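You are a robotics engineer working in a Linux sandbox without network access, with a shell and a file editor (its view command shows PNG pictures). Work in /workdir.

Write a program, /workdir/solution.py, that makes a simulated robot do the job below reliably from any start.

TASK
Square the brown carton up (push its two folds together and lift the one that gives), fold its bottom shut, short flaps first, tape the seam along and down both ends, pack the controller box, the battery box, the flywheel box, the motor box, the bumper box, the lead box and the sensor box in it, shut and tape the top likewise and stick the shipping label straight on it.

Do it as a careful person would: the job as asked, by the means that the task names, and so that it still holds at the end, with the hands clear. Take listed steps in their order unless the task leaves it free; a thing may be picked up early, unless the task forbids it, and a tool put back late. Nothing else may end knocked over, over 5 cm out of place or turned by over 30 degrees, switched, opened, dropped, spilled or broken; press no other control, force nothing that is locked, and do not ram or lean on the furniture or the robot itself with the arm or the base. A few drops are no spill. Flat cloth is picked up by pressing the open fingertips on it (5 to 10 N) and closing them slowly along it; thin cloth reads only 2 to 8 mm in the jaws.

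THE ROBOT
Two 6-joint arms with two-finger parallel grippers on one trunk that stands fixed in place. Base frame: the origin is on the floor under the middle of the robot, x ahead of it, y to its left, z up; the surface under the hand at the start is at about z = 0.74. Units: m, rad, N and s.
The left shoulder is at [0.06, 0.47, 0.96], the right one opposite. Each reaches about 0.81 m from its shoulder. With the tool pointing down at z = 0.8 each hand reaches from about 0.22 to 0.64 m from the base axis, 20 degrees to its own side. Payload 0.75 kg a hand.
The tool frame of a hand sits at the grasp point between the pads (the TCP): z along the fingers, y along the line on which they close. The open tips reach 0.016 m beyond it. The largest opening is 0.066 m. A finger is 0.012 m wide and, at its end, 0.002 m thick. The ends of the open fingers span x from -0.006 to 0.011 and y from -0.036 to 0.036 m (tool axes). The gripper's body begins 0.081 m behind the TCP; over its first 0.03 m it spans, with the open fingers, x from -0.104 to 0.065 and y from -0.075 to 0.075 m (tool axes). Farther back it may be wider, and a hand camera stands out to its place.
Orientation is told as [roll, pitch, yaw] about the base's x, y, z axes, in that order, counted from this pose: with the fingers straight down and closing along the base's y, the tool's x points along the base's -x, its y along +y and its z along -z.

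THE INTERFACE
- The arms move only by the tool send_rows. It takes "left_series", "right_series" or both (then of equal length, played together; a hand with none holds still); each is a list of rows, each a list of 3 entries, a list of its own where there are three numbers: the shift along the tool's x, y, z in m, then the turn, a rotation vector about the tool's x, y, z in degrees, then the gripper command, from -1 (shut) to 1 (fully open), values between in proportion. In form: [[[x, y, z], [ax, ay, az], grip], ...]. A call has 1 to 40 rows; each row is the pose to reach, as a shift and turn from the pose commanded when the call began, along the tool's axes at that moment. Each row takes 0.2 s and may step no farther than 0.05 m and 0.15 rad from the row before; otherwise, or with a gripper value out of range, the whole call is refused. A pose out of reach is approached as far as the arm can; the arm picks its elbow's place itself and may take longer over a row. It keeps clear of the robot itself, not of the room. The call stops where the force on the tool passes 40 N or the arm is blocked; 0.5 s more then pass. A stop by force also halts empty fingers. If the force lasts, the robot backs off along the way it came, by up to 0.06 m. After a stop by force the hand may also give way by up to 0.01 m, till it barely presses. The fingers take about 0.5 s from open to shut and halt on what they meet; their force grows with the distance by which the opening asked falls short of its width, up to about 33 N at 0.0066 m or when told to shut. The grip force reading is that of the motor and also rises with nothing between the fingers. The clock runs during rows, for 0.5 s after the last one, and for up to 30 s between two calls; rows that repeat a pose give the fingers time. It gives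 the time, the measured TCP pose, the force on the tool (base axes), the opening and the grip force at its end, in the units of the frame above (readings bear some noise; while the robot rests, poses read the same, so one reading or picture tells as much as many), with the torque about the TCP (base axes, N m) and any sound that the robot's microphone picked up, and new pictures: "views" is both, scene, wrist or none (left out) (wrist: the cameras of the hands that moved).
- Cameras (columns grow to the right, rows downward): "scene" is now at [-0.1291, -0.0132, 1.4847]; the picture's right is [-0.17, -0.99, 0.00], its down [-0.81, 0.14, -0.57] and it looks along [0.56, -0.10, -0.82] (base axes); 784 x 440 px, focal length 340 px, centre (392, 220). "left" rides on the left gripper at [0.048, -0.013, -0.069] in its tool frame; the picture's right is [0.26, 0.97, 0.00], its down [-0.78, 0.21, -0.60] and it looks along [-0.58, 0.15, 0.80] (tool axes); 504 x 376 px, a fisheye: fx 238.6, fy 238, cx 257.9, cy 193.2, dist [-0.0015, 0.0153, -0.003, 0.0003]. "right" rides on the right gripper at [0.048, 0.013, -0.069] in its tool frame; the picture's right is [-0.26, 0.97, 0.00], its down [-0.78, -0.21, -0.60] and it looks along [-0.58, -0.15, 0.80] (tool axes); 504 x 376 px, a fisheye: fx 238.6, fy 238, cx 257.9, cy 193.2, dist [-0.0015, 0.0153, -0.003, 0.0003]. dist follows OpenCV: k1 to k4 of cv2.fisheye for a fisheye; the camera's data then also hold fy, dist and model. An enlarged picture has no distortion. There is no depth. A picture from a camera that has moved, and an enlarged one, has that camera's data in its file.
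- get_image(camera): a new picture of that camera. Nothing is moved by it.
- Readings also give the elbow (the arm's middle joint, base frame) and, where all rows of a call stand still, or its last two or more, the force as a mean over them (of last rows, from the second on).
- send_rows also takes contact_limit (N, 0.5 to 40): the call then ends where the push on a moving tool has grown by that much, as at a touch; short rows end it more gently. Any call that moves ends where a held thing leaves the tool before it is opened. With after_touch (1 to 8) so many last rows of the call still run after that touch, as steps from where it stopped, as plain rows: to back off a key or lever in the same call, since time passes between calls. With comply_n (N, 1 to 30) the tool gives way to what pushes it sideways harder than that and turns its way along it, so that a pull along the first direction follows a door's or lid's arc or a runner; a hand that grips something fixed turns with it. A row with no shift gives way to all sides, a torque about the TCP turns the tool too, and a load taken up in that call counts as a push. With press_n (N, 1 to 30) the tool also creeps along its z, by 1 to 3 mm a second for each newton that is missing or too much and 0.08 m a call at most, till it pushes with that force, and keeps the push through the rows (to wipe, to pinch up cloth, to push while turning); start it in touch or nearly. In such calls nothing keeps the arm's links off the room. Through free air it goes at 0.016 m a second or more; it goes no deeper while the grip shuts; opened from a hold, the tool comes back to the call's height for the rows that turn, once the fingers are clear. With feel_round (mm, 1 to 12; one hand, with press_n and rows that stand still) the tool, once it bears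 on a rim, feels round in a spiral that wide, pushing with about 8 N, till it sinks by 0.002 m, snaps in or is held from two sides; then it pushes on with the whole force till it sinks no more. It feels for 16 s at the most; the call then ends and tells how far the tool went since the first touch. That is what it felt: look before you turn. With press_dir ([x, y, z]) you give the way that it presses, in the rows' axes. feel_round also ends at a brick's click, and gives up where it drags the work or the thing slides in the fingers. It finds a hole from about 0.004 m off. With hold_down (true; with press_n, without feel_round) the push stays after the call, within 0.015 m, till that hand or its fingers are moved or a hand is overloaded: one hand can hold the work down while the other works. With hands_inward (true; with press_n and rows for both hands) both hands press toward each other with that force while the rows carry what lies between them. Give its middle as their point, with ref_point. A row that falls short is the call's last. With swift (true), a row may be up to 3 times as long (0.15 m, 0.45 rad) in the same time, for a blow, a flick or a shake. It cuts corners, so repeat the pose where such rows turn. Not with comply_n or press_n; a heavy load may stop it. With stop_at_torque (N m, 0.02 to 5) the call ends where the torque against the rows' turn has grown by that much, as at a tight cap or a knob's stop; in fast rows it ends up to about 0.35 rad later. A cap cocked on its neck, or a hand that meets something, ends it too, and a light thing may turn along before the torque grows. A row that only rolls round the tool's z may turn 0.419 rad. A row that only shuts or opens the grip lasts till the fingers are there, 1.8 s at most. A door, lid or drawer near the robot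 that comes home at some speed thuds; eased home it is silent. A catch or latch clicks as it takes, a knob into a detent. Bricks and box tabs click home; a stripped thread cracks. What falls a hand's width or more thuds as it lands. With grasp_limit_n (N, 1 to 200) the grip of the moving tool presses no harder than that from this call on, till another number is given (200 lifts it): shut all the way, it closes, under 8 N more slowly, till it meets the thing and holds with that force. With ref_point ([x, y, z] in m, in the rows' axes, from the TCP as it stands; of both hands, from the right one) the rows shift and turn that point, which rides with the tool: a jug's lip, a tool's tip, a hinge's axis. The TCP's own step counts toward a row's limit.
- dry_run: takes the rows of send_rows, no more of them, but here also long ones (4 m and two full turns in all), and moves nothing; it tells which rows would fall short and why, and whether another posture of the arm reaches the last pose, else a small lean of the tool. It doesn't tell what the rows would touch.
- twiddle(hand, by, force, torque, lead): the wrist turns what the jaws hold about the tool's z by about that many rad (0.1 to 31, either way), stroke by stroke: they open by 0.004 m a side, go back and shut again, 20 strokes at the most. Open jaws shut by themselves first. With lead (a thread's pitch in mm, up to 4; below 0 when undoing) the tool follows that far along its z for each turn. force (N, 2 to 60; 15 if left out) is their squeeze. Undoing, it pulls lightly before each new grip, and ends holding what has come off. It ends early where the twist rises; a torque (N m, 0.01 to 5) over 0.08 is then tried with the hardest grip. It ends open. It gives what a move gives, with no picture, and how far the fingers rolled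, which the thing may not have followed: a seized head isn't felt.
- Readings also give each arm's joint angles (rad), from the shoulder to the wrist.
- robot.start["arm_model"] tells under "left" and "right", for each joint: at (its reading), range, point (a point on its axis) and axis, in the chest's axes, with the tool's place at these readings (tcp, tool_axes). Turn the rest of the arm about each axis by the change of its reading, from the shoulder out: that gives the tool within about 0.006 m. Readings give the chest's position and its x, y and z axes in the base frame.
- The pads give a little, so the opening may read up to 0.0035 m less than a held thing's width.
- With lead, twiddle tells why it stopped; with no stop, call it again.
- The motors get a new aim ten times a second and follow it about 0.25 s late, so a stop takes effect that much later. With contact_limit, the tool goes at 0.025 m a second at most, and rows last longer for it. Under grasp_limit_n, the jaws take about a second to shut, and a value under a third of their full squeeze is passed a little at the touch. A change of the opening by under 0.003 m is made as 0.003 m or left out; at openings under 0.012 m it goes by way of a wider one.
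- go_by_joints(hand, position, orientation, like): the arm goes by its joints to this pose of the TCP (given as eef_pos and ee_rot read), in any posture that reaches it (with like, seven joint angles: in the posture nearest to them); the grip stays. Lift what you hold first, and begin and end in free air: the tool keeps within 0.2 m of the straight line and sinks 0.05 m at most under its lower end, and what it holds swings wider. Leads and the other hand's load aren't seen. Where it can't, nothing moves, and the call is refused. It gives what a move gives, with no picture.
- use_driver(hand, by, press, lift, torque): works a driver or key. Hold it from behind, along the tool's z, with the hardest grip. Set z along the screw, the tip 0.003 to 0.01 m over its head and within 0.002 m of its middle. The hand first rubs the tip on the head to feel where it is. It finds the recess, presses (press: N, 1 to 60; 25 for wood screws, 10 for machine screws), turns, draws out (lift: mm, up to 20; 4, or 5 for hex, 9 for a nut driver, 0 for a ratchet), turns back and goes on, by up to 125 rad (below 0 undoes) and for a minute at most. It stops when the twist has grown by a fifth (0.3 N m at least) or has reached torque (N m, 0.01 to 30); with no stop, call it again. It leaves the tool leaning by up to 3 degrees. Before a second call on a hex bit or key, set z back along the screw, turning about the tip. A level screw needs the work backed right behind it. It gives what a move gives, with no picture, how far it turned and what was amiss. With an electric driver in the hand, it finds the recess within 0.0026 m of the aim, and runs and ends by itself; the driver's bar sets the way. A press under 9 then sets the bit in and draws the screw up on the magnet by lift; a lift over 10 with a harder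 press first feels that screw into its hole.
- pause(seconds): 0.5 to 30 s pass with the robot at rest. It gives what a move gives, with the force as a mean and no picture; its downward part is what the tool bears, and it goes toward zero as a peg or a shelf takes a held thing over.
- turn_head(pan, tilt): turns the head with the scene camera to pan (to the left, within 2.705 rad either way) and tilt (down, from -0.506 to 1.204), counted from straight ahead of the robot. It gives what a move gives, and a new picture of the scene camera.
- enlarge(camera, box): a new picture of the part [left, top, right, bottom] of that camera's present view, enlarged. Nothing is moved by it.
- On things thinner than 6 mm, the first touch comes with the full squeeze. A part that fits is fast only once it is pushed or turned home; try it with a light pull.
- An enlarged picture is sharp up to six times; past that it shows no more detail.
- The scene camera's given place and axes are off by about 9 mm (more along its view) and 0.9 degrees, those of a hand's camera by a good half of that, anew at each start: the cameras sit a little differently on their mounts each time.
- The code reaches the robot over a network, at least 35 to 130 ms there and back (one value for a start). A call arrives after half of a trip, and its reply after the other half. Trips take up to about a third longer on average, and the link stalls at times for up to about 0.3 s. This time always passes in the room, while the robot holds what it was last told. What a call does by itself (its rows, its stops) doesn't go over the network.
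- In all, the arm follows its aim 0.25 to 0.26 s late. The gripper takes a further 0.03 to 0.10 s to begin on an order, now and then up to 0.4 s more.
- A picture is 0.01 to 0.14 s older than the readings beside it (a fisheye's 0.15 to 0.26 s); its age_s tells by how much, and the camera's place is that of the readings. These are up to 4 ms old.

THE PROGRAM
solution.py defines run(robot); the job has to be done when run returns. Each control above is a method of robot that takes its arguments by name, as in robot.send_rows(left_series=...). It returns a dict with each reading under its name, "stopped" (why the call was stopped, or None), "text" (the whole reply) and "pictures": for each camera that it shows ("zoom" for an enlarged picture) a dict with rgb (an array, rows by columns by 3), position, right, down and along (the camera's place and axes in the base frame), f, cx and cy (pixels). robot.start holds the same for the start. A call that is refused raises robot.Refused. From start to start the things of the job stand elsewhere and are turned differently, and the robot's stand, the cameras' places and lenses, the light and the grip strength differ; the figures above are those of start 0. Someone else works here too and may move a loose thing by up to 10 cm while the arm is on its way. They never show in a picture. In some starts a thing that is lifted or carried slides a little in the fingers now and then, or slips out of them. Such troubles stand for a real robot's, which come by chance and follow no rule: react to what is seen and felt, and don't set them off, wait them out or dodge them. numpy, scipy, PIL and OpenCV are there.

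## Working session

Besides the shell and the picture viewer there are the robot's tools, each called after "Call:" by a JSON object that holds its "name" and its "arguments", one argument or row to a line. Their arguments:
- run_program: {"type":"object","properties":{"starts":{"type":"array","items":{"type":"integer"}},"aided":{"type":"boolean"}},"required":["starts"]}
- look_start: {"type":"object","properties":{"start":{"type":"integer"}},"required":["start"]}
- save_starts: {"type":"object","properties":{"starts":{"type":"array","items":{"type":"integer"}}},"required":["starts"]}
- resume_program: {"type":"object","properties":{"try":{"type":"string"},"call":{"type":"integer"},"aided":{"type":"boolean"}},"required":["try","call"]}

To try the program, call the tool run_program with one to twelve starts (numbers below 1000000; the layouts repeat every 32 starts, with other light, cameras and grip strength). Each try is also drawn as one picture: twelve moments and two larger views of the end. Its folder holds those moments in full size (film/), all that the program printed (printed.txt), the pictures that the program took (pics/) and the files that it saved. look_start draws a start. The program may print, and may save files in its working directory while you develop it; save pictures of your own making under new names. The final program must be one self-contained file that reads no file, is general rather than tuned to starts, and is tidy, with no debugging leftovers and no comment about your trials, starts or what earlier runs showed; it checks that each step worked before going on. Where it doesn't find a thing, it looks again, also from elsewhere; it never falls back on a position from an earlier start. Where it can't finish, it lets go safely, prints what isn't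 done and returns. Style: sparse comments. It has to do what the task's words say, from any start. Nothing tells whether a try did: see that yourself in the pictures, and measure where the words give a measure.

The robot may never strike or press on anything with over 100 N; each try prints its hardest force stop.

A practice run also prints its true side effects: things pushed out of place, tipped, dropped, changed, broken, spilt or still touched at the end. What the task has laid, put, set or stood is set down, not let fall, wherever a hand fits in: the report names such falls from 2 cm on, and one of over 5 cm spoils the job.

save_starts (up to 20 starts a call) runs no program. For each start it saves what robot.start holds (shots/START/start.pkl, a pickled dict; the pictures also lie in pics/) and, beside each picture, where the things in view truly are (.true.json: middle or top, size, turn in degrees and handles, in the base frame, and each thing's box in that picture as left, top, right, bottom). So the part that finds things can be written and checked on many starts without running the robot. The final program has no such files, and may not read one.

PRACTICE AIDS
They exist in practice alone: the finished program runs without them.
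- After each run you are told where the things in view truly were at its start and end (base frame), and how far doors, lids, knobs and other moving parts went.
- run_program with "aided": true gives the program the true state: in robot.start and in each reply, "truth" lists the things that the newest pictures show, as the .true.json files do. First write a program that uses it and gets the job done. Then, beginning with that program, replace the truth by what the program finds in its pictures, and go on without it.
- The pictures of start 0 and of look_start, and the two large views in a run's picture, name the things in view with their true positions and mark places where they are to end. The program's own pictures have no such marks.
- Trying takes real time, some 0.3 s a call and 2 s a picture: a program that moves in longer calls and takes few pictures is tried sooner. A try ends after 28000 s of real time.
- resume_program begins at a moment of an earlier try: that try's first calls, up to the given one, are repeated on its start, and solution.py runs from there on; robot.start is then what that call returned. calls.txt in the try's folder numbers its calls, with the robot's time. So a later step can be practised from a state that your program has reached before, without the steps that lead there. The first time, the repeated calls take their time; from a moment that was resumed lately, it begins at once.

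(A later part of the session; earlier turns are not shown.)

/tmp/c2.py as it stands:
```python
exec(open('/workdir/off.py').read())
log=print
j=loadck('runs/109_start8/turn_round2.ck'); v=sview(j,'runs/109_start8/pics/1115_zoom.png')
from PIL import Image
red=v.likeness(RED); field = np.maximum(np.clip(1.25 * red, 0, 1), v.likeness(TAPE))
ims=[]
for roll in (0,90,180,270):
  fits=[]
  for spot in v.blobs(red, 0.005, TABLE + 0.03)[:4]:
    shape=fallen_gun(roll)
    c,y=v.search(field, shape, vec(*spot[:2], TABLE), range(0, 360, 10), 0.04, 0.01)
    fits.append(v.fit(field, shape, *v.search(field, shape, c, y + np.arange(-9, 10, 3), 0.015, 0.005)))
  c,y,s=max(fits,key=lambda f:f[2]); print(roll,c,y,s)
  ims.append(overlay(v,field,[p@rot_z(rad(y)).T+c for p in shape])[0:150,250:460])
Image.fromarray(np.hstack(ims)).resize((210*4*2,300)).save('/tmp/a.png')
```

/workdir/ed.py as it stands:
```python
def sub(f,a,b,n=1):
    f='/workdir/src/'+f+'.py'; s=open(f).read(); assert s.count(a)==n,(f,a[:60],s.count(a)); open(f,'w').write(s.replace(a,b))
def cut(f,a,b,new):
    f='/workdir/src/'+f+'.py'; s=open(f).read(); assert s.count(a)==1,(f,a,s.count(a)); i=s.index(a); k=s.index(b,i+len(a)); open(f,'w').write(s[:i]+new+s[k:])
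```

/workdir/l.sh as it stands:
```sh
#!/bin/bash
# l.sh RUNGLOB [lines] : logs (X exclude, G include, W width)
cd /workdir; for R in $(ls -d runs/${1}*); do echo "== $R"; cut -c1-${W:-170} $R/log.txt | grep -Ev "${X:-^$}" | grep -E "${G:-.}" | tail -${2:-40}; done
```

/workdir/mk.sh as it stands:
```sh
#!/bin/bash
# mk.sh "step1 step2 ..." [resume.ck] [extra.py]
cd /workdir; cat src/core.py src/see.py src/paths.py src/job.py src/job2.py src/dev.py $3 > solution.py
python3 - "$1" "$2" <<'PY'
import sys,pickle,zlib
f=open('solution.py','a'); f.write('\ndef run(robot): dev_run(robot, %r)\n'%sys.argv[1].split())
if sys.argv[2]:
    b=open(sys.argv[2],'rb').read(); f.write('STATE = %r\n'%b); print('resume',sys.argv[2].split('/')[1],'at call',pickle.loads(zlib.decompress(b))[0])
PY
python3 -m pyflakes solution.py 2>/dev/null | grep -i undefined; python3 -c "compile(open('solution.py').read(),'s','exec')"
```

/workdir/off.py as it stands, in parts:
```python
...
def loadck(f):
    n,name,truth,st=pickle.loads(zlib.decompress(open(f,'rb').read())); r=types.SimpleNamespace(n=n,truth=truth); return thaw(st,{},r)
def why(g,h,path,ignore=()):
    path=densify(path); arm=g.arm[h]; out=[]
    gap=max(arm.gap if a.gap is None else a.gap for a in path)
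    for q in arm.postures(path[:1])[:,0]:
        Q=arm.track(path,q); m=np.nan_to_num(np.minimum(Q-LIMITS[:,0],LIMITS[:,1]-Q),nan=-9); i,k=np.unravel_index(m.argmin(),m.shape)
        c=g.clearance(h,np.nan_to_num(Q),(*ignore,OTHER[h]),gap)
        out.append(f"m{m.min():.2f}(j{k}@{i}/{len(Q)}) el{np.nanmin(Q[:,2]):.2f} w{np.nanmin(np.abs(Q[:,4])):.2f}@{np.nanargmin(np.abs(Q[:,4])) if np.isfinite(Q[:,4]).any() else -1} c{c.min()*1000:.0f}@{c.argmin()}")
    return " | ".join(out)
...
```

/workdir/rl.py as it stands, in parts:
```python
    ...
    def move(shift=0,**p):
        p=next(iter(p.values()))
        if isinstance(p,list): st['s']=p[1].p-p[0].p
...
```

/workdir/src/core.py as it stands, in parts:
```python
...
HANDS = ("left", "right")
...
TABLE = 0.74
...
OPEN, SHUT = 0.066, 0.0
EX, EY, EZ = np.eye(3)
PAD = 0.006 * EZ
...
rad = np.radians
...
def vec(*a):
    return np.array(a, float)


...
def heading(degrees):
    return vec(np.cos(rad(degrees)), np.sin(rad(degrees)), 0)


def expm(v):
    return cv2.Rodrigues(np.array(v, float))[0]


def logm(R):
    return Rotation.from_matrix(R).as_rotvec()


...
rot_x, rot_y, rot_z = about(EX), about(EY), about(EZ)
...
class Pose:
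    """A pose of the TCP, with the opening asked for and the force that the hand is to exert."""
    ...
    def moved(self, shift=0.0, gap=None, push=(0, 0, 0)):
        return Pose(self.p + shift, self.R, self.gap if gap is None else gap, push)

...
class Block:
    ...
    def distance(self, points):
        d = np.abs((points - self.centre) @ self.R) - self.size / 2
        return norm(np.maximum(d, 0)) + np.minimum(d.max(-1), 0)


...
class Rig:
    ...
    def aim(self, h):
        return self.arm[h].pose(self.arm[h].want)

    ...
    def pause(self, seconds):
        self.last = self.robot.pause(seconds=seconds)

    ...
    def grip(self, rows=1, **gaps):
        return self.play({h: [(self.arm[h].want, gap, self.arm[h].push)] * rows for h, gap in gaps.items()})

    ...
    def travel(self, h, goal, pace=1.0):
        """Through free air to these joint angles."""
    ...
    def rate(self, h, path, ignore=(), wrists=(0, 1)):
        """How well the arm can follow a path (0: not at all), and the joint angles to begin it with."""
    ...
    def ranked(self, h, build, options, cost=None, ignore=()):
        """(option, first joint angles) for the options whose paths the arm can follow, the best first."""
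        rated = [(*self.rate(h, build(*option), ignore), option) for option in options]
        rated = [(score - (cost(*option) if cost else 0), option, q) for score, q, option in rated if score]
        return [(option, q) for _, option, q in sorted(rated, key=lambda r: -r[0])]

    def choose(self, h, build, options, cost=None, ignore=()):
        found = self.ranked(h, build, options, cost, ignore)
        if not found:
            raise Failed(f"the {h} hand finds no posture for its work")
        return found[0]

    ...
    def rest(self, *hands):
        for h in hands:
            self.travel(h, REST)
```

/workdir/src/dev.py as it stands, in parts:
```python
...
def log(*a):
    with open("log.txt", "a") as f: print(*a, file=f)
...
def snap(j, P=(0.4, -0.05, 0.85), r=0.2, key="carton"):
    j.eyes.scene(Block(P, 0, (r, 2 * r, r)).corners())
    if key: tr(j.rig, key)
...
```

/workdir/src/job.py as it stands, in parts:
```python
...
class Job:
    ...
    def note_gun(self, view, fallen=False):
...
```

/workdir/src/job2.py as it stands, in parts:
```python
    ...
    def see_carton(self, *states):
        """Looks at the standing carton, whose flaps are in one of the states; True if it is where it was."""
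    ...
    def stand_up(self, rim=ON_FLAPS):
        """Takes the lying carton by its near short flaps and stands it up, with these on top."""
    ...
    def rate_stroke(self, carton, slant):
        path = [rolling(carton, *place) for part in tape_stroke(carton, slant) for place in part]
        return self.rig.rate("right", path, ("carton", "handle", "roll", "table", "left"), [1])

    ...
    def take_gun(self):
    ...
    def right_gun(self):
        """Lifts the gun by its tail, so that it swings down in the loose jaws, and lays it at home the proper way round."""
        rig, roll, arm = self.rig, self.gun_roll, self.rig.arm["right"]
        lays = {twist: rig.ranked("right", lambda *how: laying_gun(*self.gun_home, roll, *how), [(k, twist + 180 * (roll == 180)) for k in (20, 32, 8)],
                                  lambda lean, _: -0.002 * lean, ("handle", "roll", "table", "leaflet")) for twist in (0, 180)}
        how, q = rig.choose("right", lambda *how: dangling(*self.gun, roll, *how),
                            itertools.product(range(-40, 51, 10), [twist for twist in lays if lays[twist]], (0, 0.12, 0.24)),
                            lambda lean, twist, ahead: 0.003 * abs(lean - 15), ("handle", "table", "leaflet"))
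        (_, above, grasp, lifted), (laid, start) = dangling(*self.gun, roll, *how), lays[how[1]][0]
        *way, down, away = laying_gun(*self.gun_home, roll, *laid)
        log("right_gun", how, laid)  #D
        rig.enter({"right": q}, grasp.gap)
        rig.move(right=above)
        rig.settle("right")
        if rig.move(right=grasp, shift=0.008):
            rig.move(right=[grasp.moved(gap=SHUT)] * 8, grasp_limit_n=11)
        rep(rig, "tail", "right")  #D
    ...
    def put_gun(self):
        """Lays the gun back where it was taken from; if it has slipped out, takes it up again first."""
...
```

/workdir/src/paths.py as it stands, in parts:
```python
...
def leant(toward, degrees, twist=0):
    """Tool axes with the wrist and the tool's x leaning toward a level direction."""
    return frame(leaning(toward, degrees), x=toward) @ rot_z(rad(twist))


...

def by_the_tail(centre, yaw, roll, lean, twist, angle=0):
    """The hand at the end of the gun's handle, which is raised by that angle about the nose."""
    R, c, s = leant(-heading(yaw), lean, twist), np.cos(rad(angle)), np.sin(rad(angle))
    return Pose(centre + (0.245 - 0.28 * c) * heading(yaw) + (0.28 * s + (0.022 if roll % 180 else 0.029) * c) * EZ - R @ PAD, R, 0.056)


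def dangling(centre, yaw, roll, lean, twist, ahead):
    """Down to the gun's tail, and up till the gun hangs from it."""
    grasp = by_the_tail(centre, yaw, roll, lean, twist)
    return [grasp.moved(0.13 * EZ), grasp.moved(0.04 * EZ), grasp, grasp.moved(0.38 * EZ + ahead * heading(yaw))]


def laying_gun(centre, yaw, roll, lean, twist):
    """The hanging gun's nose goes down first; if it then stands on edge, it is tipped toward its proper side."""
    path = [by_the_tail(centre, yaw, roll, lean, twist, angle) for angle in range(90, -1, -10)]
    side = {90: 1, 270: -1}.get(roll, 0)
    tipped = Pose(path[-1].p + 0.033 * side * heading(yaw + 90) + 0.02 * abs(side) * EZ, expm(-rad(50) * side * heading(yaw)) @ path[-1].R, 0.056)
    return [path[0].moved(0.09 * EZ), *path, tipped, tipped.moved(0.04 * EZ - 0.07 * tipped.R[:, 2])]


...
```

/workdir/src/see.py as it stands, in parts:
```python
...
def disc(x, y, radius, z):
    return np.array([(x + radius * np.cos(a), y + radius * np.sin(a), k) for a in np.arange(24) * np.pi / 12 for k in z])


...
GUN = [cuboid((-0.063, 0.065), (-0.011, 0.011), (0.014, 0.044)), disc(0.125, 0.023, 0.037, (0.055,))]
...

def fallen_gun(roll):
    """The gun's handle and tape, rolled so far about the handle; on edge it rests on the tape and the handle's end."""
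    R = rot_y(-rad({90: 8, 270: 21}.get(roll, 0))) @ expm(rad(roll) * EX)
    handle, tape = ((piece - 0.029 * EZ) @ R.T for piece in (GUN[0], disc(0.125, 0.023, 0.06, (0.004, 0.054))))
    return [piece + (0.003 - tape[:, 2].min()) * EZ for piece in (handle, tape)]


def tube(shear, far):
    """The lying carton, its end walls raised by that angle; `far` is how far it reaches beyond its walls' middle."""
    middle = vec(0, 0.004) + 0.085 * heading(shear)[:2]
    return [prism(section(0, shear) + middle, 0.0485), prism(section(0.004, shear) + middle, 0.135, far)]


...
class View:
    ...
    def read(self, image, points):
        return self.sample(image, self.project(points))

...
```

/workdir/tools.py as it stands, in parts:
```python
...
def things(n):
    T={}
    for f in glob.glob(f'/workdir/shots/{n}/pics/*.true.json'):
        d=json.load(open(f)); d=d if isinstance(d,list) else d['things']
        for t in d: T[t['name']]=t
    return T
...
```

View /tmp/a.png

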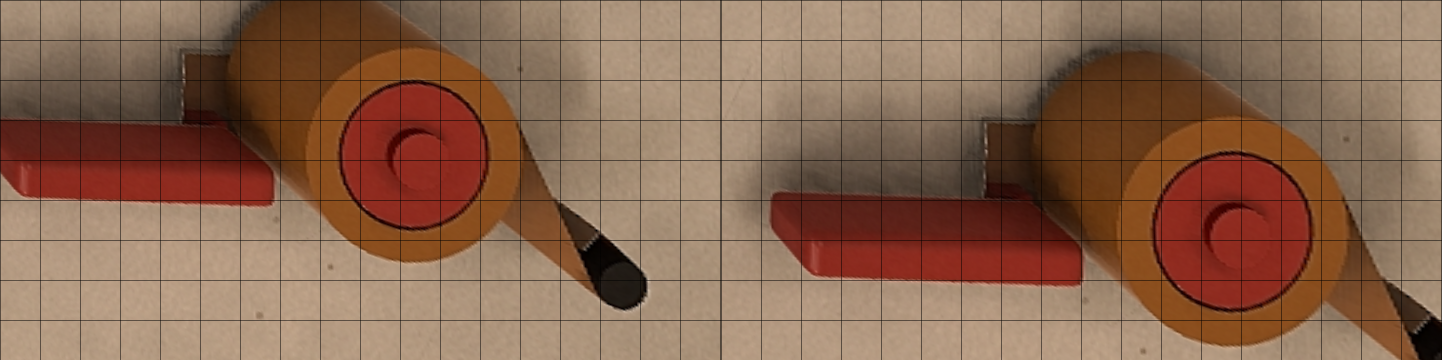

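```bash
cd /workdir && python3 - <<'E'
from ed import *
cut('see','def fallen_gun(roll):','def tube(shear','''def fallen_gun(roll):
    """The gun's handle, roll and tape, rolled so far about the handle; on edge it rests on the handle's end."""
    R, z = rot_y(-rad({90: 8, 270: 20}.get(roll, 0))) @ expm(rad(roll) * EX), (0.005, 0.054)
    pieces = GUN[0], disc(0.126, 0.023, 0.054, z), np.vstack([disc(0.176, 0.03, 0.002, z), disc(0.231, -0.04, 0.012, z)])
    pieces = [(piece - 0.029 * EZ) @ R.T for piece in pieces]
    return [piece + (0.003 - np.vstack(pieces)[:, 2].min()) * EZ for piece in pieces]


''')
E
python3 /tmp/c2.py; sed -n '/    def fit(/,/    def find_box/p' src/see.py | head -70
```

```text
0 [ 0.665 -0.481  0.74 ] 319.7034365717616 0.35705934814482393
90 [ 0.705 -0.517  0.74 ] 130.6272260379438 0.2811164012380735
180 [ 0.731 -0.559  0.74 ] 121.80213104688326 0.20066296183618443
270 [ 0.708 -0.524  0.74 ] 128.2054487591192 0.6911023674261212
    def fit(self, field, shape, centre, yaw, reaches=(0.008, 0.004, 0.003)):
        """Slides a shape onto the edges of a field; gives its place, its yaw and the share of its outline found."""
        scale, share = self.scale(centre), 0.0
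        for reach in reaches:
            points, along = self.outline(placed(shape, centre, yaw), 0.003)
            good, normal, target = self.edges(field, points, along, reach * scale)
            if good.sum() < 12:
                return centre, yaw, 0.0

            def misfit(x):
                moved = centre + vec(x[0], x[1], 0) + (points[good] - centre) @ rot_z(x[2]).T
                return np.r_[((self.project(moved) - target[good]) * normal[good]).sum(1) / scale / reach, x * (3, 3, 0.3)]

            result = least_squares(misfit, np.zeros(3), loss="cauchy", f_scale=0.3, x_scale=(1, 1, 10))
            if norm(result.x[:2]) > 0.005 + 2 * reach:
                return centre, yaw, 0.0
            centre, yaw = centre + vec(*result.x[:2], 0), yaw + np.degrees(result.x[2])
            visible = max(np.isfinite(self.read(field, points)).sum(), 0.6 * len(points))
            share = np.clip(2 - 2 * np.abs(result.fun[:-3]), 0, 1).sum() / visible
        return centre, yaw, share

    def blobs(self, field, area, z):
        """Middles of the patches of a field that are about as large as an area, the largest first."""
        size = 1 + 2 * int(0.005 * self.scale(vec(0.45, 0, TABLE)))
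        mask = cv2.morphologyEx((field > 0.6).astype(np.uint8), cv2.MORPH_CLOSE, np.ones((size, size), np.uint8))
        stats, middles = cv2.connectedComponentsWithStats(mask)[2:]
        found = [(n, self.point(middle + 0.5, z)) for n, middle in zip(stats[1:, 4], middles[1:]) if n > 15]
        found = [(n / self.scale(p) ** 2 / area, p) for n, p in found if 0.2 < p[0] < 0.85 and -0.8 < p[1] < 0.75]
        return [p for n, p in sorted(found, key=lambda f: -f[0]) if 0.12 < n < 8]

    def find_box(self, name, near=None, floor=TABLE):
```

View /tmp/a.png

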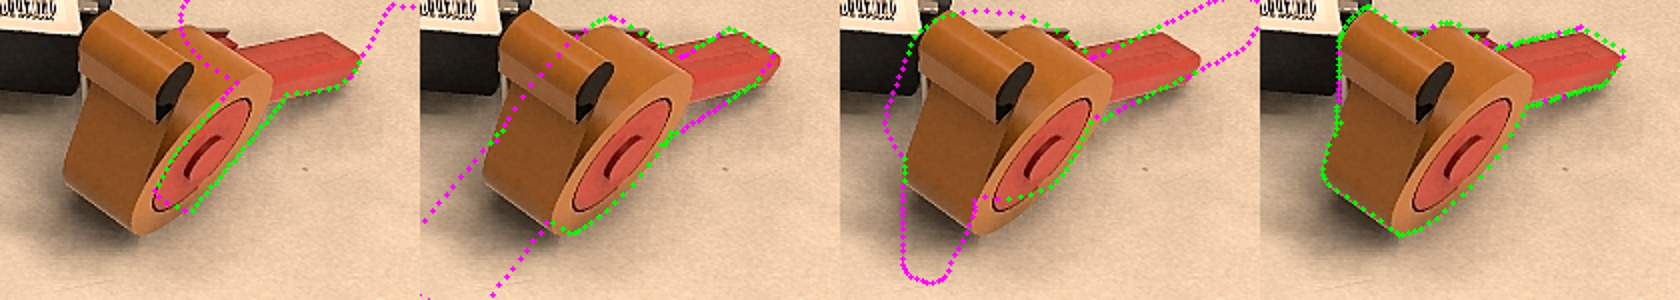

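```bash
cd /workdir && cat > x_drop.py <<'E'
def gun_truth(j):
    t = j.rig.robot.truth.get("red tape gun"); return t and (t["centre"], t["handles"][0], t["yaw"], t.get("tilt"))
def drop(j):
    rig = j.rig; j.ndrop = getattr(j, "ndrop", 0) + 1; k = (j.ndrop + DROP0) % 6
    rig.rest(*HANDS); j.see_carton(); j.take_gun()
    score, q, slant = max([(*j.rate_stroke(j.carton, slant), slant) for slant in (16, 22, 28, 36, 44)], key=lambda r: r[0] - 0.008 * r[2])
    a = rig.aim("right"); rig.travel("right", q, pace=0.7); b = rig.aim("right")
    f = (1.0, 0.7, 0.45, 0.2, 0.85, 0.0)[k]
    if f < 1: rig.move(right=Pose(a.p + f * (b.p - a.p) + 0.08 * EZ * np.sin(np.pi * f), expm(f * logm(b.R @ a.R.T)) @ a.R, SHUT), shift=0.015)
    rig.grip(3, right=0.05); rig.grip(3, right=SHUT); rig.pause(1)
    snap(j, (0.5, -0.4, 0.8), 0.3, None); log("DROPPED", f, gun_truth(j))
    j.put_gun(); snap(j, (0.5, -0.4, 0.8), 0.3, None); log("BACK", gun_truth(j), "t", rig.last["t"])
DROP0 = -1
E
./mk.sh "turn_round2 drop1 drop2 drop3 drop4 drop5 drop6" runs/109_start10/turn_round2.ck x_drop.py
```

```text
resume 109_start10 at call 843
```

Call:
{"name": "resume_program", "arguments": {
  "try": "109_start10",
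  "call": 843,
  "aided": true
}}

```text
start 10: the program ran to its end; ended at 2112 s after 235 calls; force stops 0; side effects: none; picture: runs/110_start10/film.png
truly, at the start (base frame, m): controller box middle [0.331, 0.225, 0.752], turned 4.0 degrees; brown carton inside top [0.303, -0.098, 0.828], turned -88.0 degrees; battery box middle [0.578, 0.265, 0.756], turned -28.0 degrees; flywheel box middle [0.529, 0.17, 0.75], turned 3.0 degrees; motor box middle [0.449, 0.078, 0.759], turned 107.0 degrees; bumper box middle [0.642, 0.117, 0.754], turned -50.0 degrees; lead box middle [0.639, -0.069, 0.753], turned 34.0 degrees; sensor box middle [0.345, 0.116, 0.751], turned 118.0 degrees; shipping label middle [0.708, -0.419, 0.815], turned -99.0 degrees; brown carton left wall middle [0.346, -0.062, 0.749], turned to 2.0 degrees (shut 90.0, open 0.0); brown carton left bottom flap middle [0.257, -0.064, 0.749], turned to 0.0 degrees (shut 90.0, open 0.0); brown carton front bottom flap middle [0.254, -0.1, 0.742], turned to 0.0 degrees (shut 90.0, open 0.0); brown carton back wall middle [0.353, -0.267, 0.752], turned to 178.0 degrees (shut 90.0, open 0.0); brown carton left top flap middle [0.436, -0.059, 0.749], turned to 0.0 degrees (shut 90.0, open 0.0); brown carton front top flap middle [0.441, -0.094, 0.742], turned to 0.0 degrees (shut 90.0, open 0.0); brown carton back bottom flap middle [0.259, -0.269, 0.752], turned to 0.0 degrees (shut 90.0, open 0.0)
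truly, at the end (base frame, m): brown carton middle [0.436, -0.048, 0.792], turned -53.0 degrees; shipping label middle [0.708, -0.419, 0.815], turned -99.0 degrees; red tape gun middle [0.57, -0.424, 0.789], turned 130.0 degrees
truly, parts that move: brown carton left wall turns from 90 (shut) to 0 (open) degrees: 2 at the start, 2 to 135 on the way, 92 at the end; brown carton left bottom flap turns from 90 (shut) to 0 (open) degrees: 0 at the start, -0.1 to 154.2 on the way, 89.7 at the end; brown carton front bottom flap turns from 90 (shut) to 0 (open) degrees: 0 at the start, -0.1 to 90.4 on the way, 90 at the end; brown carton back wall turns from 90 (shut) to 0 (open) degrees: 178 at the start, 45 to 178 on the way, 88 at the end; brown carton left top flap turns from 90 (shut) to 0 (open) degrees: 0 at the start, -0.5 to 103.9 on the way, 89.9 at the end; brown carton front top flap turns from 90 (shut) to 0 (open) degrees: 0 at the start, -1.9 to 90.3 on the way, 90.1 at the end; brown carton back bottom flap turns from 90 (shut) to 0 (open) degrees: 0 at the start, -0.1 to 90.4 on the way, 90 at the end; brown carton back top flap turns from 90 (shut) to 0 (open) degrees: 0 at the start, -1 to 90.3 on the way, 90 at the end
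```

```bash
cd /workdir && W=200 ./l.sh 110 60; ls runs/110_start10/pics | tail -30 | tr '\n' ' '
```

```text
== runs/110_start10
   gun share 1.00 (array([3., 1.]), 1)
gun #852 t=1721 r tip[ 0.413 -0.518  0.753] e[3. 0. 1.] r[-0. -0. -0.] F[-3. -0.  1.] w21.7
DROPPED 1.0 ([0.541, -0.369, 0.829], [0.57, -0.406, 0.911], 128.0, 90)
   #860 send_rows STOP stopped in row 29 (right hand): the held thing left the tool; the commanded pose is now the measured one
   fallen [(0, np.float64(0.62)), (180, np.float64(0.33))]
fallen gun [ 0.378 -0.453] 4 0 [([0.465, -0.431, 0.769], 3.0, 0)]
   gun share 1.00 (array([4., 1.]), 1)
   gun share 1.00 (array([4., 2.]), 1)
gun #880 t=1772 r tip[ 0.421 -0.45   0.753] e[ 1. -1.  0.] r[ 0.  0. -0.] F[-1. -0.  2.] w21.7
   gun share 1.00 (array([4., 2.]), 1)
BACK ([0.457, -0.502, 0.769], [0.362, -0.515, 0.769], -3.0, 0) t 1791.3
CK drop1 #894 t=1791
   carton [ 0.367 -0.106] 129 (90, 90, 90, 90) share 0.90 err [-6.  2.] 1 tilt None bb90 bt90 bw88 fb90 ft90 lb90 lt90 lw92 rb90 rt90 rw92
   gun share 1.00 (array([4., 2.]), 1)
   gun share 1.00 (array([ 5., -1.]), 2)
gun #905 t=1803 r tip[ 0.412 -0.515  0.752] e[ 2. -1.  0.] r[ 0.  0. -0.] F[-4.  1.  5.] w21.7
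DROPPED 0.7 ([0.509, -0.338, 0.96], [0.519, -0.426, 0.995], 97.0, 90)
   gun share 1.00 (array([4., 2.]), 1)
BACK ([0.482, -0.499, 0.769], [0.388, -0.515, 0.769], -1.0, 0) t 1845.7
CK drop2 #926 t=1846
   carton [ 0.367 -0.106] 129 (90, 90, 90, 90) share 0.88 err [-6.  2.] 1 tilt None bb90 bt90 bw88 fb90 ft90 lb90 lt90 lw92 rb90 rt90 rw92
   gun share 1.00 (array([ 4., -1.]), 2)
   gun share 1.00 (array([4., 2.]), 1)
gun #938 t=1858 r tip[ 0.434 -0.515  0.751] e[-1. -0. -1.] r[-0.  0. -0.] F[-3. -0.  4.] w21.7
DROPPED 0.45 ([0.548, -0.408, 0.963], [0.486, -0.477, 0.985], 41.0, 53)
   gun share 1.00 (array([ 4., -0.]), 2)
BACK ([0.494, -0.495, 0.769], [0.401, -0.517, 0.769], 3.0, 0) t 1900.6
CK drop3 #959 t=1901
   carton [ 0.367 -0.106] 129 (90, 90, 90, 90) share 0.90 err [-6.  2.] 1 tilt None bb90 bt90 bw88 fb90 ft90 lb90 lt90 lw92 rb90 rt90 rw92
   gun share 1.00 (array([ 4., -0.]), 2)
   gun share 1.00 (array([ 4., -0.]), 2)
gun #970 t=1912 r tip[ 0.449 -0.513  0.75 ] e[ 0.  0. -2.] r[ 0.  0. -0.] F[-3.  1.  3.] w21.7
   #975 send_rows: heard: thud
DROPPED 0.2 ([0.546, -0.566, 0.769], [0.531, -0.66, 0.769], 70.0, 0)
   fallen [(0, np.float64(0.62)), (180, np.float64(0.4)), (270, np.float64(0.37))]
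fallen gun [ 0.533 -0.657] 72 0 [([0.546, -0.566, 0.769], 70.0, 0)]
right_gun (50, 0, 0.24) (32, 0)
tail #990 t=1957 r tip[ 0.528 -0.684  0.765] e[ 4. -1.  2.] r[-1. -1.  0.] F[-3.  2.  4.] w22.0
   fallen [(0, np.float64(0.61)), (180, np.float64(0.33))]
fallen gun [ 0.413 -0.523] 2 0 [([0.5, -0.503, 0.769], 1.0, 0)]
   gun share 1.00 (array([ 4., -1.]), 3)
   gun share 1.00 (array([ 4., -1.]), 3)
gun #1014 t=2016 r tip[ 0.455 -0.52   0.749] e[ 0.  1. -3.] r[ 0.  0. -0.] F[-3.  0.  2.] w21.7
   gun share 1.00 (array([3., 2.]), 2)
BACK ([0.492, -0.493, 0.769], [0.4, -0.516, 0.769], 3.0, 0) t 2034.0
CK drop4 #1027 t=2034
   carton [ 0.367 -0.106] 129 (90, 90, 90, 90) share 0.90 err [-6.  2.] 1 tilt None bb90 bt90 bw88 fb90 ft90 lb90 lt90 lw92 rb90 rt90 rw92
   gun share 1.00 (array([3., 2.]), 1)
   gun share 1.00 (array([3., 2.]), 1)
gun #1036 t=2044 r tip[ 0.448 -0.511  0.752] e[ 1. -0. -0.] r[-0.  0. -0.] F[-2. -0.  1.] w21.7
DROPPED 0.85 ([0.57, -0.424, 0.789], [0.63, -0.496, 0.772], 130.0, 90)
   fallen [(90, np.float64(0.31)), (270, np.float64(0.7))]
fallen gun [ 0.624 -0.493] 130 270 [([0.57, -0.424, 0.789], 130.0, 90)]
FAIL #1049 <lambda>:2668>drop:2687>put_gun:2108>recover_gun:2067>right_gun:2075>choose:497 Failed('the right hand finds no posture for its work')
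   fallen [(270, np.float64(0.73))]
fallen gun [ 0.624 -0.493] 130 270 [([0.57, -0.424, 0.789], 130.0, 90)]
   carton [ 0.362 -0.099] 128 (90, 90, 90, 90) share 0.89 err [-5.  2.] 1 tilt None bb90 bt90 bw88 fb90 ft90 lb90 lt90 lw92 rb90 rt90 rw92
FAIL #1072 <lambda>:2668>drop:2680>take_gun:2028>see_gun:1978>search_table:1429 Failed('the tape gun is not to be seen')
   fallen [(90, np.float64(0.31)), (270, np.float64(0.75))]
fallen gun [ 0.624 -0.493] 130 270 [([0.57, -0.424, 0.789], 130.0, 90)]
924_zoom.json 924_zoom.png 935_zoom.json 935_zoom.png 936_zoom.json 936_zoom.png 941_zoom.json 941_zoom.png 957_zoom.json 957_zoom.png 960_zoom.json 960_zoom.png 963_zoom.json 963_zoom.png 964_zoom.json 964_zoom.png 968_zoom.json 968_zoom.png 979_zoom.json 979_zoom.png 989_zoom.json 989_zoom.png 992_zoom.json 992_zoom.png 993_zoom.json 993_zoom.png 994_zoom.json 994_zoom.png 998_zoom.json 998_zoom.png 
```

```bash
cd /workdir && grep -n "^def leant" -A8 src/*.py | cut -d- -f3-; sed -n '/    def rate(/,/    def agree/p' src/core.py; cat > /tmp/c.py <<'E'
exec(open('/workdir/off.py').read())
j=loadck('runs/110_start10/drop4.ck'); g=j.rig
c=vec(.624,-.493,TABLE); yaw=130; roll=270
j.note_gun(types.SimpleNamespace(find_fallen_gun=lambda:(c,yaw,1,roll)),True)
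print({k:v.centre.round(2) for k,v in j.things.items() if hasattr(v,'centre')})
for lean in (-20,0,20,40):
  for tw in (0,180):
    p=dangling(c,yaw,roll,lean,tw,0.12)
    print(lean,tw,'|',why(g,'right',p[:3],("handle", "table", "leaflet")),'||',why(g,'right',p,("handle", "table", "leaflet")))
E
python3 /tmp/c.py
```

```text
src/paths.py:5:def leant(toward, degrees, twist=0):
    """Tool axes with the wrist and the tool's x leaning toward a level direction."""
    return frame(leaning(toward, degrees), x=toward) @ rot_z(rad(twist))


def sliding(h, places, lean, twist):
    """Fingertips on top of the flat carton, which they take through these places."""
    def pose(centre, yaw, up=0.0, force=0.0):
        outward = SIDE[h] * heading(yaw)
    def rate(self, h, path, ignore=(), wrists=(0, 1)):
        """How well the arm can follow a path (0: not at all), and the joint angles to begin it with."""
        arm, best = self.arm[h], (0.0, None)
        if not margin(arm.postures(path)).max(0).min() > 0.03:
            return best
        path = densify(path)
        gap = max(arm.gap if a.gap is None else a.gap for a in path)
        for q in arm.postures(path[:1])[wrists, 0]:
            Q = arm.track(path, q)
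            joints = min(margin(Q).min() - 0.03, Q[:, 2].min() - 0.4, 0.3)
            wrist = min(np.abs(Q[:, 4]).min() - 0.1, 0.9 - np.abs(np.diff(Q, axis=0)).max(initial=0), 0.3)
            room = min(20 * self.clearance(h, Q, ignore, gap).min(), 0.3) if joints > 0 and wrist > 0 else 0
            if room > 0:
                score = 1 + np.sqrt(0.3 * vec(joints, wrist, room)).sum() - 0.005 * np.abs(q - arm.want).sum()
                best = max(best, (score, q), key=lambda b: b[0])
        return best

    def ranked(self, h, build, options, cost=None, ignore=()):
        """(option, first joint angles) for the options whose paths the arm can follow, the best first."""
        rated = [(*self.rate(h, build(*option), ignore), option) for option in options]
        rated = [(score - (cost(*option) if cost else 0), option, q) for score, q, option in rated if score]
        return [(option, q) for _, option, q in sorted(rated, key=lambda r: -r[0])]

    def choose(self, h, build, options, cost=None, ignore=()):
        found = self.ranked(h, build, options, cost, ignore)
        if not found:
            raise Failed(f"the {h} hand finds no posture for its work")
        return found[0]

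    def agree(self, build, shared, own=((),), cost=None, ignore=()):
{'deck': array([-0.31,  0.  ,  0.42]), 'mast': array([-0.17,  0.  ,  1.2 ]), 'leaflet': array([0.92, 0.  , 0.9 ]), 'feeder': array([ 0.72, -0.42,  0.78]), 'carton': array([ 0.37, -0.11,  0.79]), 'handle': array([ 0.62, -0.49,  0.76]), 'roll': array([ 0.52, -0.37,  0.8 ])}
-20 0 | m0.30(j1@5/6) el1.03 w0.87@5 c-52@5 | m0.21(j3@0/6) el1.03 w0.90@5 c-52@5 || m0.25(j4@19/20) el0.36 w0.87@5 c-52@5 | m-0.15(j4@19/20) el0.36 w0.90@5 c-52@5
-20 180 | m0.30(j1@5/6) el1.03 w0.87@5 c-23@5 | m0.21(j3@0/6) el1.03 w0.90@5 c-23@5 || m0.25(j4@19/20) el0.36 w0.87@5 c-23@5 | m-0.15(j4@19/20) el0.36 w0.90@5 c-23@5
0 0 | m0.11(j1@5/6) el0.39 w1.32@5 c-15@5 | m-0.09(j3@0/6) el0.39 w1.35@5 c-15@5 || m-9.00(j1@16/20) el0.39 w1.32@5 c-15@5 | m-9.00(j1@16/20) el0.39 w1.35@5 c-15@5
0 180 | m0.11(j1@5/6) el0.39 w1.32@5 c-10@5 | m-0.09(j3@0/6) el0.39 w1.35@5 c-10@5 || m-9.00(j1@16/20) el0.39 w1.32@5 c-10@5 | m-9.00(j1@16/20) el0.39 w1.35@5 c-10@5
20 0 | m-9.00(j1@0/6) elnan wnan@-1 c314@0 | m-9.00(j1@0/6) elnan wnan@-1 c314@0 || m-9.00(j1@0/20) elnan wnan@-1 c314@19 | m-9.00(j1@0/20) elnan wnan@-1 c314@19
20 180 | m-9.00(j1@0/6) elnan wnan@-1 c314@0 | m-9.00(j1@0/6) elnan wnan@-1 c314@0 || m-9.00(j1@0/20) elnan wnan@-1 c314@19 | m-9.00(j1@0/20) elnan wnan@-1 c314@19
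40 0 | m-9.00(j1@0/6) elnan wnan@-1 c314@0 | m-9.00(j1@0/6) elnan wnan@-1 c314@0 || m-9.00(j1@0/20) elnan wnan@-1 c314@19 | m-9.00(j1@0/20) elnan wnan@-1 c314@19
40 180 | m-9.00(j1@0/6) elnan wnan@-1 c314@0 | m-9.00(j1@0/6) elnan wnan@-1 c314@0 || m-9.00(j1@0/20) elnan wnan@-1 c314@19 | m-9.00(j1@0/20) elnan wnan@-1 c314@19<string>:12: RuntimeWarning: All-NaN slice encountered
```

```bash
cd /workdir && python3 - <<'E'
from ed import *
cut('paths','def by_the_tail(','def laying_gun(','''def by_the_tail(centre, yaw, roll, lean, twist, angle=0, aside=0):
    """The hand at the end of the gun's handle, which is raised by that angle about the nose."""
    R, c, s = expm(rad(aside) * heading(yaw)) @ leant(-heading(yaw), lean, twist), np.cos(rad(angle)), np.sin(rad(angle))
    return Pose(centre + (0.245 - 0.28 * c) * heading(yaw) + (0.28 * s + (0.022 if roll % 180 else 0.029) * c) * EZ - R @ PAD, R, 0.056)


def dangling(centre, yaw, roll, lean, twist, aside, *lift):
    """Down to the gun's tail, and up, toward its nose and toward the robot, till the gun hangs from it."""
    grasp = by_the_tail(centre, yaw, roll, lean, twist, 0, aside)
    path = [grasp.moved(0.06 * EZ - 0.07 * grasp.R[:, 2]), grasp.moved(0.02 * EZ - 0.025 * grasp.R[:, 2]), grasp]
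    return path + [grasp.moved(0.38 * EZ + ahead * heading(yaw) - back * EX) for ahead, back in lift]


''')
cut('job2','        how, q = rig.choose("right", lambda *how: dangling','        (_, above, grasp, lifted)','''        ignore, cost = ("handle", "table", "leaflet"), lambda lean, twist, aside, *lift: 0.003 * abs(lean - 15) + 0.01 * abs(aside)
        grasps = rig.ranked("right", lambda *how: dangling(*self.gun, roll, *how),
                            itertools.product(range(-40, 61, 10), [twist for twist in lays if lays[twist]], (0, -15, 15, -28, 28)), cost, ignore)
        how, q = rig.choose("right", lambda *how: dangling(*self.gun, roll, *how),
                            [(*how, lift) for how, _ in grasps[:10] for lift in itertools.product((0, 0.12, 0.24), (0, 0.1, 0.2))], cost, ignore)
''')
E
cat > /tmp/c.py <<'E'
exec(open('/workdir/off.py').read())
import warnings; warnings.simplefilter('ignore')
rng=np.random.default_rng(0)
class Got(Exception): pass
for ck in ('runs/110_start10/drop4.ck','runs/109_start11/stand_up.ck','runs/108_start3/stand_up.ck'):
  j=loadck(ck); g=j.rig; j.gun_home=j.gun; print(ck,j.gun,j.things['feeder'].centre)
  def enter(*a): raise Got()
  g.enter=enter; ok=n=0
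  while n<25:
    yaw=rng.uniform(-20,150); m=vec(rng.uniform(.4,.62),rng.uniform(-.62,-.3),TABLE); c=m-0.09*heading(yaw); roll=rng.choice([0,0,90,180,270])
    pts=[c+k*heading(yaw)+.02*EZ for k in np.linspace(-.06,.24,8)]
    if any(b.distance(np.array(pts)).min()<0.03 for k,b in j.things.items() if k not in('handle','roll','table') and hasattr(b,'distance')): continue
    j.note_gun(types.SimpleNamespace(find_fallen_gun=lambda:(c,yaw,1,roll)),True); n+=1; t0=time.time()
    try: j.right_gun()
    except Got: ok+=1
    except Failed: print('  no',c[:2].round(2),round(yaw),roll,round(time.time()-t0,1))
  print(ok,n)
E
grep -n "class Block" -A28 src/core.py | grep def; python3 /tmp/c.py
```

```text
114-    def __init__(self, centre, yaw, size):
119-    def top(self):
122-    def corners(self):
125-    def gap(self, other):
131-    def distance(self, points):
138-def shoulder(h):
runs/110_start10/drop4.ck (array([ 0.403, -0.514,  0.74 ]), np.float64(4.577510402556527)) [ 0.719 -0.422  0.782]
  no [ 0.42 -0.66] 31 90 0.0
  no [ 0.48 -0.41] 138 90 0.0
  no [ 0.44 -0.57] 75 90 0.0
22 25
runs/109_start11/stand_up.ck (array([ 0.355, -0.43 ,  0.74 ]), np.float64(5.602274669122104)) [ 0.686 -0.291  0.782]
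  no [ 0.51 -0.44] 74 270 0.0
  no [ 0.54 -0.67] 49 0 0.0
  no [ 0.54 -0.43] 120 0 0.0
  no [ 0.35 -0.47] 42 0 0.0
  no [ 0.47 -0.57] 127 0 0.0
  no [ 0.45 -0.38] 53 180 0.0
  no [ 0.57 -0.58] 130 90 0.0
  no [ 0.37 -0.39] 34 270 0.0
  no [ 0.59 -0.39] 118 90 0.0
  no [ 0.62 -0.63] 107 270 0.0
  no [ 0.42 -0.54] 78 180 0.0
  no [ 0.53 -0.43] -5 90 0.0
  no [ 0.37 -0.46] 34 90 0.0
  no [ 0.44 -0.45] 13 270 0.0
  no [ 0.42 -0.37] -8 270 0.0
  no [ 0.4  -0.62] 10 180 0.0
  no [ 0.33 -0.6 ] 2 270 0.0
  no [ 0.59 -0.53] 128 0 0.0
  no [ 0.48 -0.48] 95 0 0.0
  no [ 0.43 -0.45] 78 0 0.0
  no [ 0.58 -0.64] 63 0 0.0
  no [ 0.55 -0.44] 116 270 0.0
  no [ 0.53 -0.42] 82 270 0.0
  no [ 0.53 -0.59] 122 0 0.0
  no [ 0.65 -0.51] 149 0 0.0
0 25
runs/108_start3/stand_up.ck (array([ 0.35 , -0.425,  0.74 ]), np.float64(1.2917741179213245)) [ 0.686 -0.279  0.782]
  no [ 0.48 -0.46] 129 90 0.0
  no [ 0.61 -0.6 ] 114 180 0.0
  no [ 0.39 -0.51] 18 180 0.0
  no [ 0.4  -0.58] 72 0 0.0
  no [ 0.61 -0.66] 107 0 0.0
  no [ 0.61 -0.6 ] 127 90 0.0
  no [ 0.56 -0.67] 111 0 0.0
  no [ 0.42 -0.47] -7 0 0.0
  no [ 0.47 -0.65] 52 0 0.0
  no [ 0.39 -0.48] 79 180 0.0
  no [ 0.56 -0.44] 120 90 0.0
  no [ 0.55 -0.61] 149 0 0.0
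  no [ 0.52 -0.52] 108 0 0.0
  no [ 0.47 -0.53] 2 270 0.0
  no [ 0.58 -0.54] 127 0 0.0
  no [ 0.48 -0.46] 133 0 0.0
  no [ 0.46 -0.52] 10 0 0.0
  no [ 0.53 -0.61] 36 0 0.0
  no [ 0.35 -0.31] -16 90 0.0
  no [ 0.56 -0.63] 114 180 0.0
  no [ 0.47 -0.36] -18 90 0.0
  no [ 0.53 -0.69] 90 180 0.0
  no [ 0.47 -0.39] 78 0 0.0
  no [ 0.5  -0.49] 137 180 0.0
  no [ 0.54 -0.61] 133 270 0.0
0 25
```

```bash
cd /workdir && cat > /tmp/c4.py <<'E'
exec(open('/workdir/off.py').read())
import warnings; warnings.simplefilter('ignore')
for ck in ('runs/110_start10/drop4.ck','runs/109_start11/stand_up.ck'):
  j=loadck(ck); g=j.rig; home=j.gun
  for roll in (0,90,270):
    print(roll,[[round(float(g.rate('right',laying_gun(*home,roll,l,t),("handle", "roll", "table", "leaflet"))[0]),1) for l in (-10,0,8,20,32,44,56)] for t in (0,180)])
  for l in (8,20,32,44): print(l,why(g,'right',laying_gun(*home,0,l,0),("handle", "roll", "table", "leaflet")))
  for l in (8,20,32,44): print(l,why(g,'right',laying_gun(*home,90,l,0),("handle", "roll", "table", "leaflet")))
E
python3 /tmp/c4.py; sed -n '/^def gun_path/,/^def by_the/p' src/paths.py
```

```text
0 [[0.0, 0.0, 0.0, 0.0, 1.7, 1.5, 0.0], [0.0, 0.0, 0.0, 0.0, 0.0, 0.0, 0.0]]
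90 [[0.0, 0.0, 0.0, 0.0, 0.0, 1.5, 0.0], [0.0, 0.0, 0.0, 0.0, 0.0, 0.0, 0.0]]
270 [[0.0, 0.0, 0.0, 0.0, 1.6, 1.5, 0.0], [0.0, 0.0, 0.0, 0.0, 0.0, 0.0, 0.0]]
8 m-9.00(j1@0/28) elnan wnan@-1 c314@0 | m-9.00(j1@0/28) elnan wnan@-1 c314@0
20 m-9.00(j1@0/28) elnan wnan@-1 c314@0 | m-9.00(j1@0/28) elnan wnan@-1 c314@0
32 m0.23(j5@22/28) el0.80 w0.17@20 c60@25 | m-0.01(j3@0/28) el0.80 w0.20@20 c60@25
44 m-0.00(j5@22/28) el1.17 w0.22@16 c32@27 | m0.05(j5@0/28) el1.17 w0.26@16 c32@27
8 m-9.00(j1@0/33) elnan wnan@-1 c314@32 | m-9.00(j1@0/33) elnan wnan@-1 c314@32
20 m-9.00(j1@0/33) elnan wnan@-1 c312@32 | m-9.00(j1@0/33) elnan wnan@-1 c312@32
32 m-1.94(j3@32/33) el0.80 w0.16@19 c46@28 | m-0.01(j3@0/33) el0.80 w0.19@19 c46@28
44 m-1.64(j3@32/33) el1.17 w0.22@16 c12@28 | m0.05(j5@0/33) el1.17 w0.25@16 c12@28
0 [[0.0, 0.0, 0.0, 0.0, 0.0, 0.0, 0.0], [0.0, 0.0, 0.0, 0.0, 0.0, 0.0, 0.0]]
90 [[0.0, 0.0, 0.0, 0.0, 0.0, 0.0, 0.0], [0.0, 0.0, 0.0, 0.0, 0.0, 0.0, 0.0]]
270 [[0.0, 0.0, 0.0, 0.0, 0.0, 0.0, 0.0], [0.0, 0.0, 0.0, 0.0, 0.0, 0.0, 0.0]]
8 m-9.00(j1@0/28) elnan wnan@-1 c314@27 | m-9.00(j1@0/28) elnan wnan@-1 c314@27
20 m0.40(j2@25/28) el0.72 w0.01@22 c35@24 | m-0.57(j5@22/28) el0.72 w0.06@21 c35@24
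32 m0.23(j2@26/28) el1.12 w0.08@19 c17@24 | m-0.41(j5@25/28) el1.12 w0.01@19 c17@24
44 m-0.05(j5@22/28) el1.40 w0.10@16 c-20@27 | m-0.10(j5@0/28) el1.40 w0.03@16 c-20@27
8 m-9.00(j1@0/33) elnan wnan@-1 c308@32 | m-9.00(j1@0/33) elnan wnan@-1 c308@32
20 m0.42(j2@22/33) el0.72 w0.05@22 c23@29 | m-2.38(j3@32/33) el0.72 w0.02@21 c23@29
32 m0.29(j2@22/33) el1.12 w0.01@19 c5@30 | m-2.22(j3@32/33) el1.12 w0.08@19 c5@30
44 m-0.06(j5@22/33) el1.40 w0.09@16 c-11@31 | m-0.10(j5@0/33) el1.40 w0.02@16 c-11@31
def gun_path(centre, yaw, raised):
    """Down to the lying gun and up again; with the nose raised over the table, the wrist stays bent."""
    axes = rot_z(rad(yaw))
    return [Pose(centre + (0.029 + up) * EZ + axes @ GUN_GRIP, axes @ rot_y(-rad(raised) * up / 0.12) @ GUN_TOOL, 0.056)
            for up in (0.12, 0.045, 0.02, 0, 0.12)]


def by_the_tail(centre, yaw, roll, lean, twist, angle=0, aside=0):
```

```bash
cd /workdir && python3 - <<'E'
from ed import *
sub('paths','def laying_gun(centre, yaw, roll, lean, twist):','def laying_gun(centre, yaw, roll, leans, twist, turn):')
sub('paths','''    path = [by_the_tail(centre, yaw, roll, lean, twist, angle) for angle in range(90, -1, -10)]
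    side = {90: 1, 270: -1}.get(roll, 0)
''','''    yaw, side = yaw + turn, {90: 1, 270: -1}.get(roll, 0)
    path = [by_the_tail(centre, yaw, roll, lean, twist, angle) for lean, angle in zip(np.linspace(*leans, 10), range(90, -1, -10))]
''')
cut('job2','        lays = {twist:','        ignore, cost','''        lays = {twist: rig.ranked("right", lambda *how: laying_gun(*self.gun_home, roll, *how),
                                  itertools.product(((34, 34), (44, 24), (32, 4), (24, -4)), [twist + 180 * (roll == 180)], (0, -15, 15, -30, 30)),
                                  lambda leans, _, turn: 0.01 * abs(turn), ("handle", "roll", "table", "leaflet")) for twist in (0, 180)}
''')
E
cat > /tmp/c4.py <<'E'
exec(open('/workdir/off.py').read())
import warnings; warnings.simplefilter('ignore')
for ck in ('runs/110_start10/drop4.ck','runs/109_start11/stand_up.ck','runs/108_start4/stand_up.ck'):
  j=loadck(ck); g=j.rig; home=j.gun; print(home)
  for roll in (0,90,270):
   for tw in (0,180):
    print(roll,tw,[(o[0],o[2]) for o,q in g.ranked("right", lambda *how: laying_gun(*home, roll, *how),itertools.product(((34, 34), (44, 24), (32, 4), (24, -4)), [tw], (0, -15, 15, -30, 30)),lambda leans, _, turn: 0.01 * abs(turn), ("handle", "roll", "table", "leaflet"))][:5])
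E
python3 /tmp/c4.py; python3 /tmp/c.py
```

```text
(array([ 0.403, -0.514,  0.74 ]), np.float64(4.577510402556527))
0 0 [((32, 4), 0), ((32, 4), -15), ((32, 4), 15), ((34, 34), 15), ((44, 24), 0)]
0 180 [((32, 4), 15), ((44, 24), 15), ((24, -4), 15), ((34, 34), 30), ((32, 4), 30)]
90 0 [((32, 4), 0), ((32, 4), -15), ((32, 4), 15), ((24, -4), 15), ((32, 4), -30)]
90 180 [((32, 4), -30), ((34, 34), -30), ((44, 24), -30)]
270 0 [((32, 4), 0), ((32, 4), -15), ((32, 4), 15), ((34, 34), 15), ((44, 24), 0)]
270 180 [((34, 34), 15), ((32, 4), 15), ((44, 24), 15), ((24, -4), 15), ((34, 34), 30)]
(array([ 0.355, -0.43 ,  0.74 ]), np.float64(5.602274669122104))
0 0 [((32, 4), 0), ((24, -4), 0), ((32, 4), -15), ((32, 4), 15), ((24, -4), -15)]
0 180 [((32, 4), 15), ((24, -4), 15), ((32, 4), 30), ((32, 4), -30), ((32, 4), -15)]
90 0 [((32, 4), 15), ((24, -4), 15), ((24, -4), 30), ((44, 24), -15), ((24, -4), -30)]
90 180 [((24, -4), -30)]
270 0 [((24, -4), 0), ((32, 4), 0), ((32, 4), 15), ((24, -4), -15), ((24, -4), 15)]
270 180 [((32, 4), 15), ((24, -4), 15), ((32, 4), 30), ((24, -4), 30), ((44, 24), 30)]
(array([ 0.376, -0.516,  0.74 ]), np.float64(10.751901559429779))
0 0 [((32, 4), 0), ((24, -4), 0), ((44, 24), 0), ((32, 4), -15), ((24, -4), -15)]
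0 180 [((32, 4), 0), ((32, 4), 15), ((24, -4), 0), ((24, -4), 15), ((44, 24), 15)]
90 0 [((24, -4), 0), ((32, 4), 0), ((32, 4), -15), ((24, -4), -15), ((24, -4), 15)]
90 180 [((32, 4), -30), ((24, -4), -30)]
270 0 [((32, 4), 0), ((24, -4), 0), ((44, 24), 0), ((32, 4), -15), ((24, -4), -15)]
270 180 [((32, 4), 0), ((32, 4), 15), ((24, -4), 0), ((24, -4), 15), ((44, 24), 15)]
runs/110_start10/drop4.ck (array([ 0.403, -0.514,  0.74 ]), np.float64(4.577510402556527)) [ 0.719 -0.422  0.782]
25 25
runs/109_start11/stand_up.ck (array([ 0.355, -0.43 ,  0.74 ]), np.float64(5.602274669122104)) [ 0.686 -0.291  0.782]
25 25
runs/108_start3/stand_up.ck (array([ 0.35 , -0.425,  0.74 ]), np.float64(1.2917741179213245)) [ 0.686 -0.279  0.782]
25 25
```

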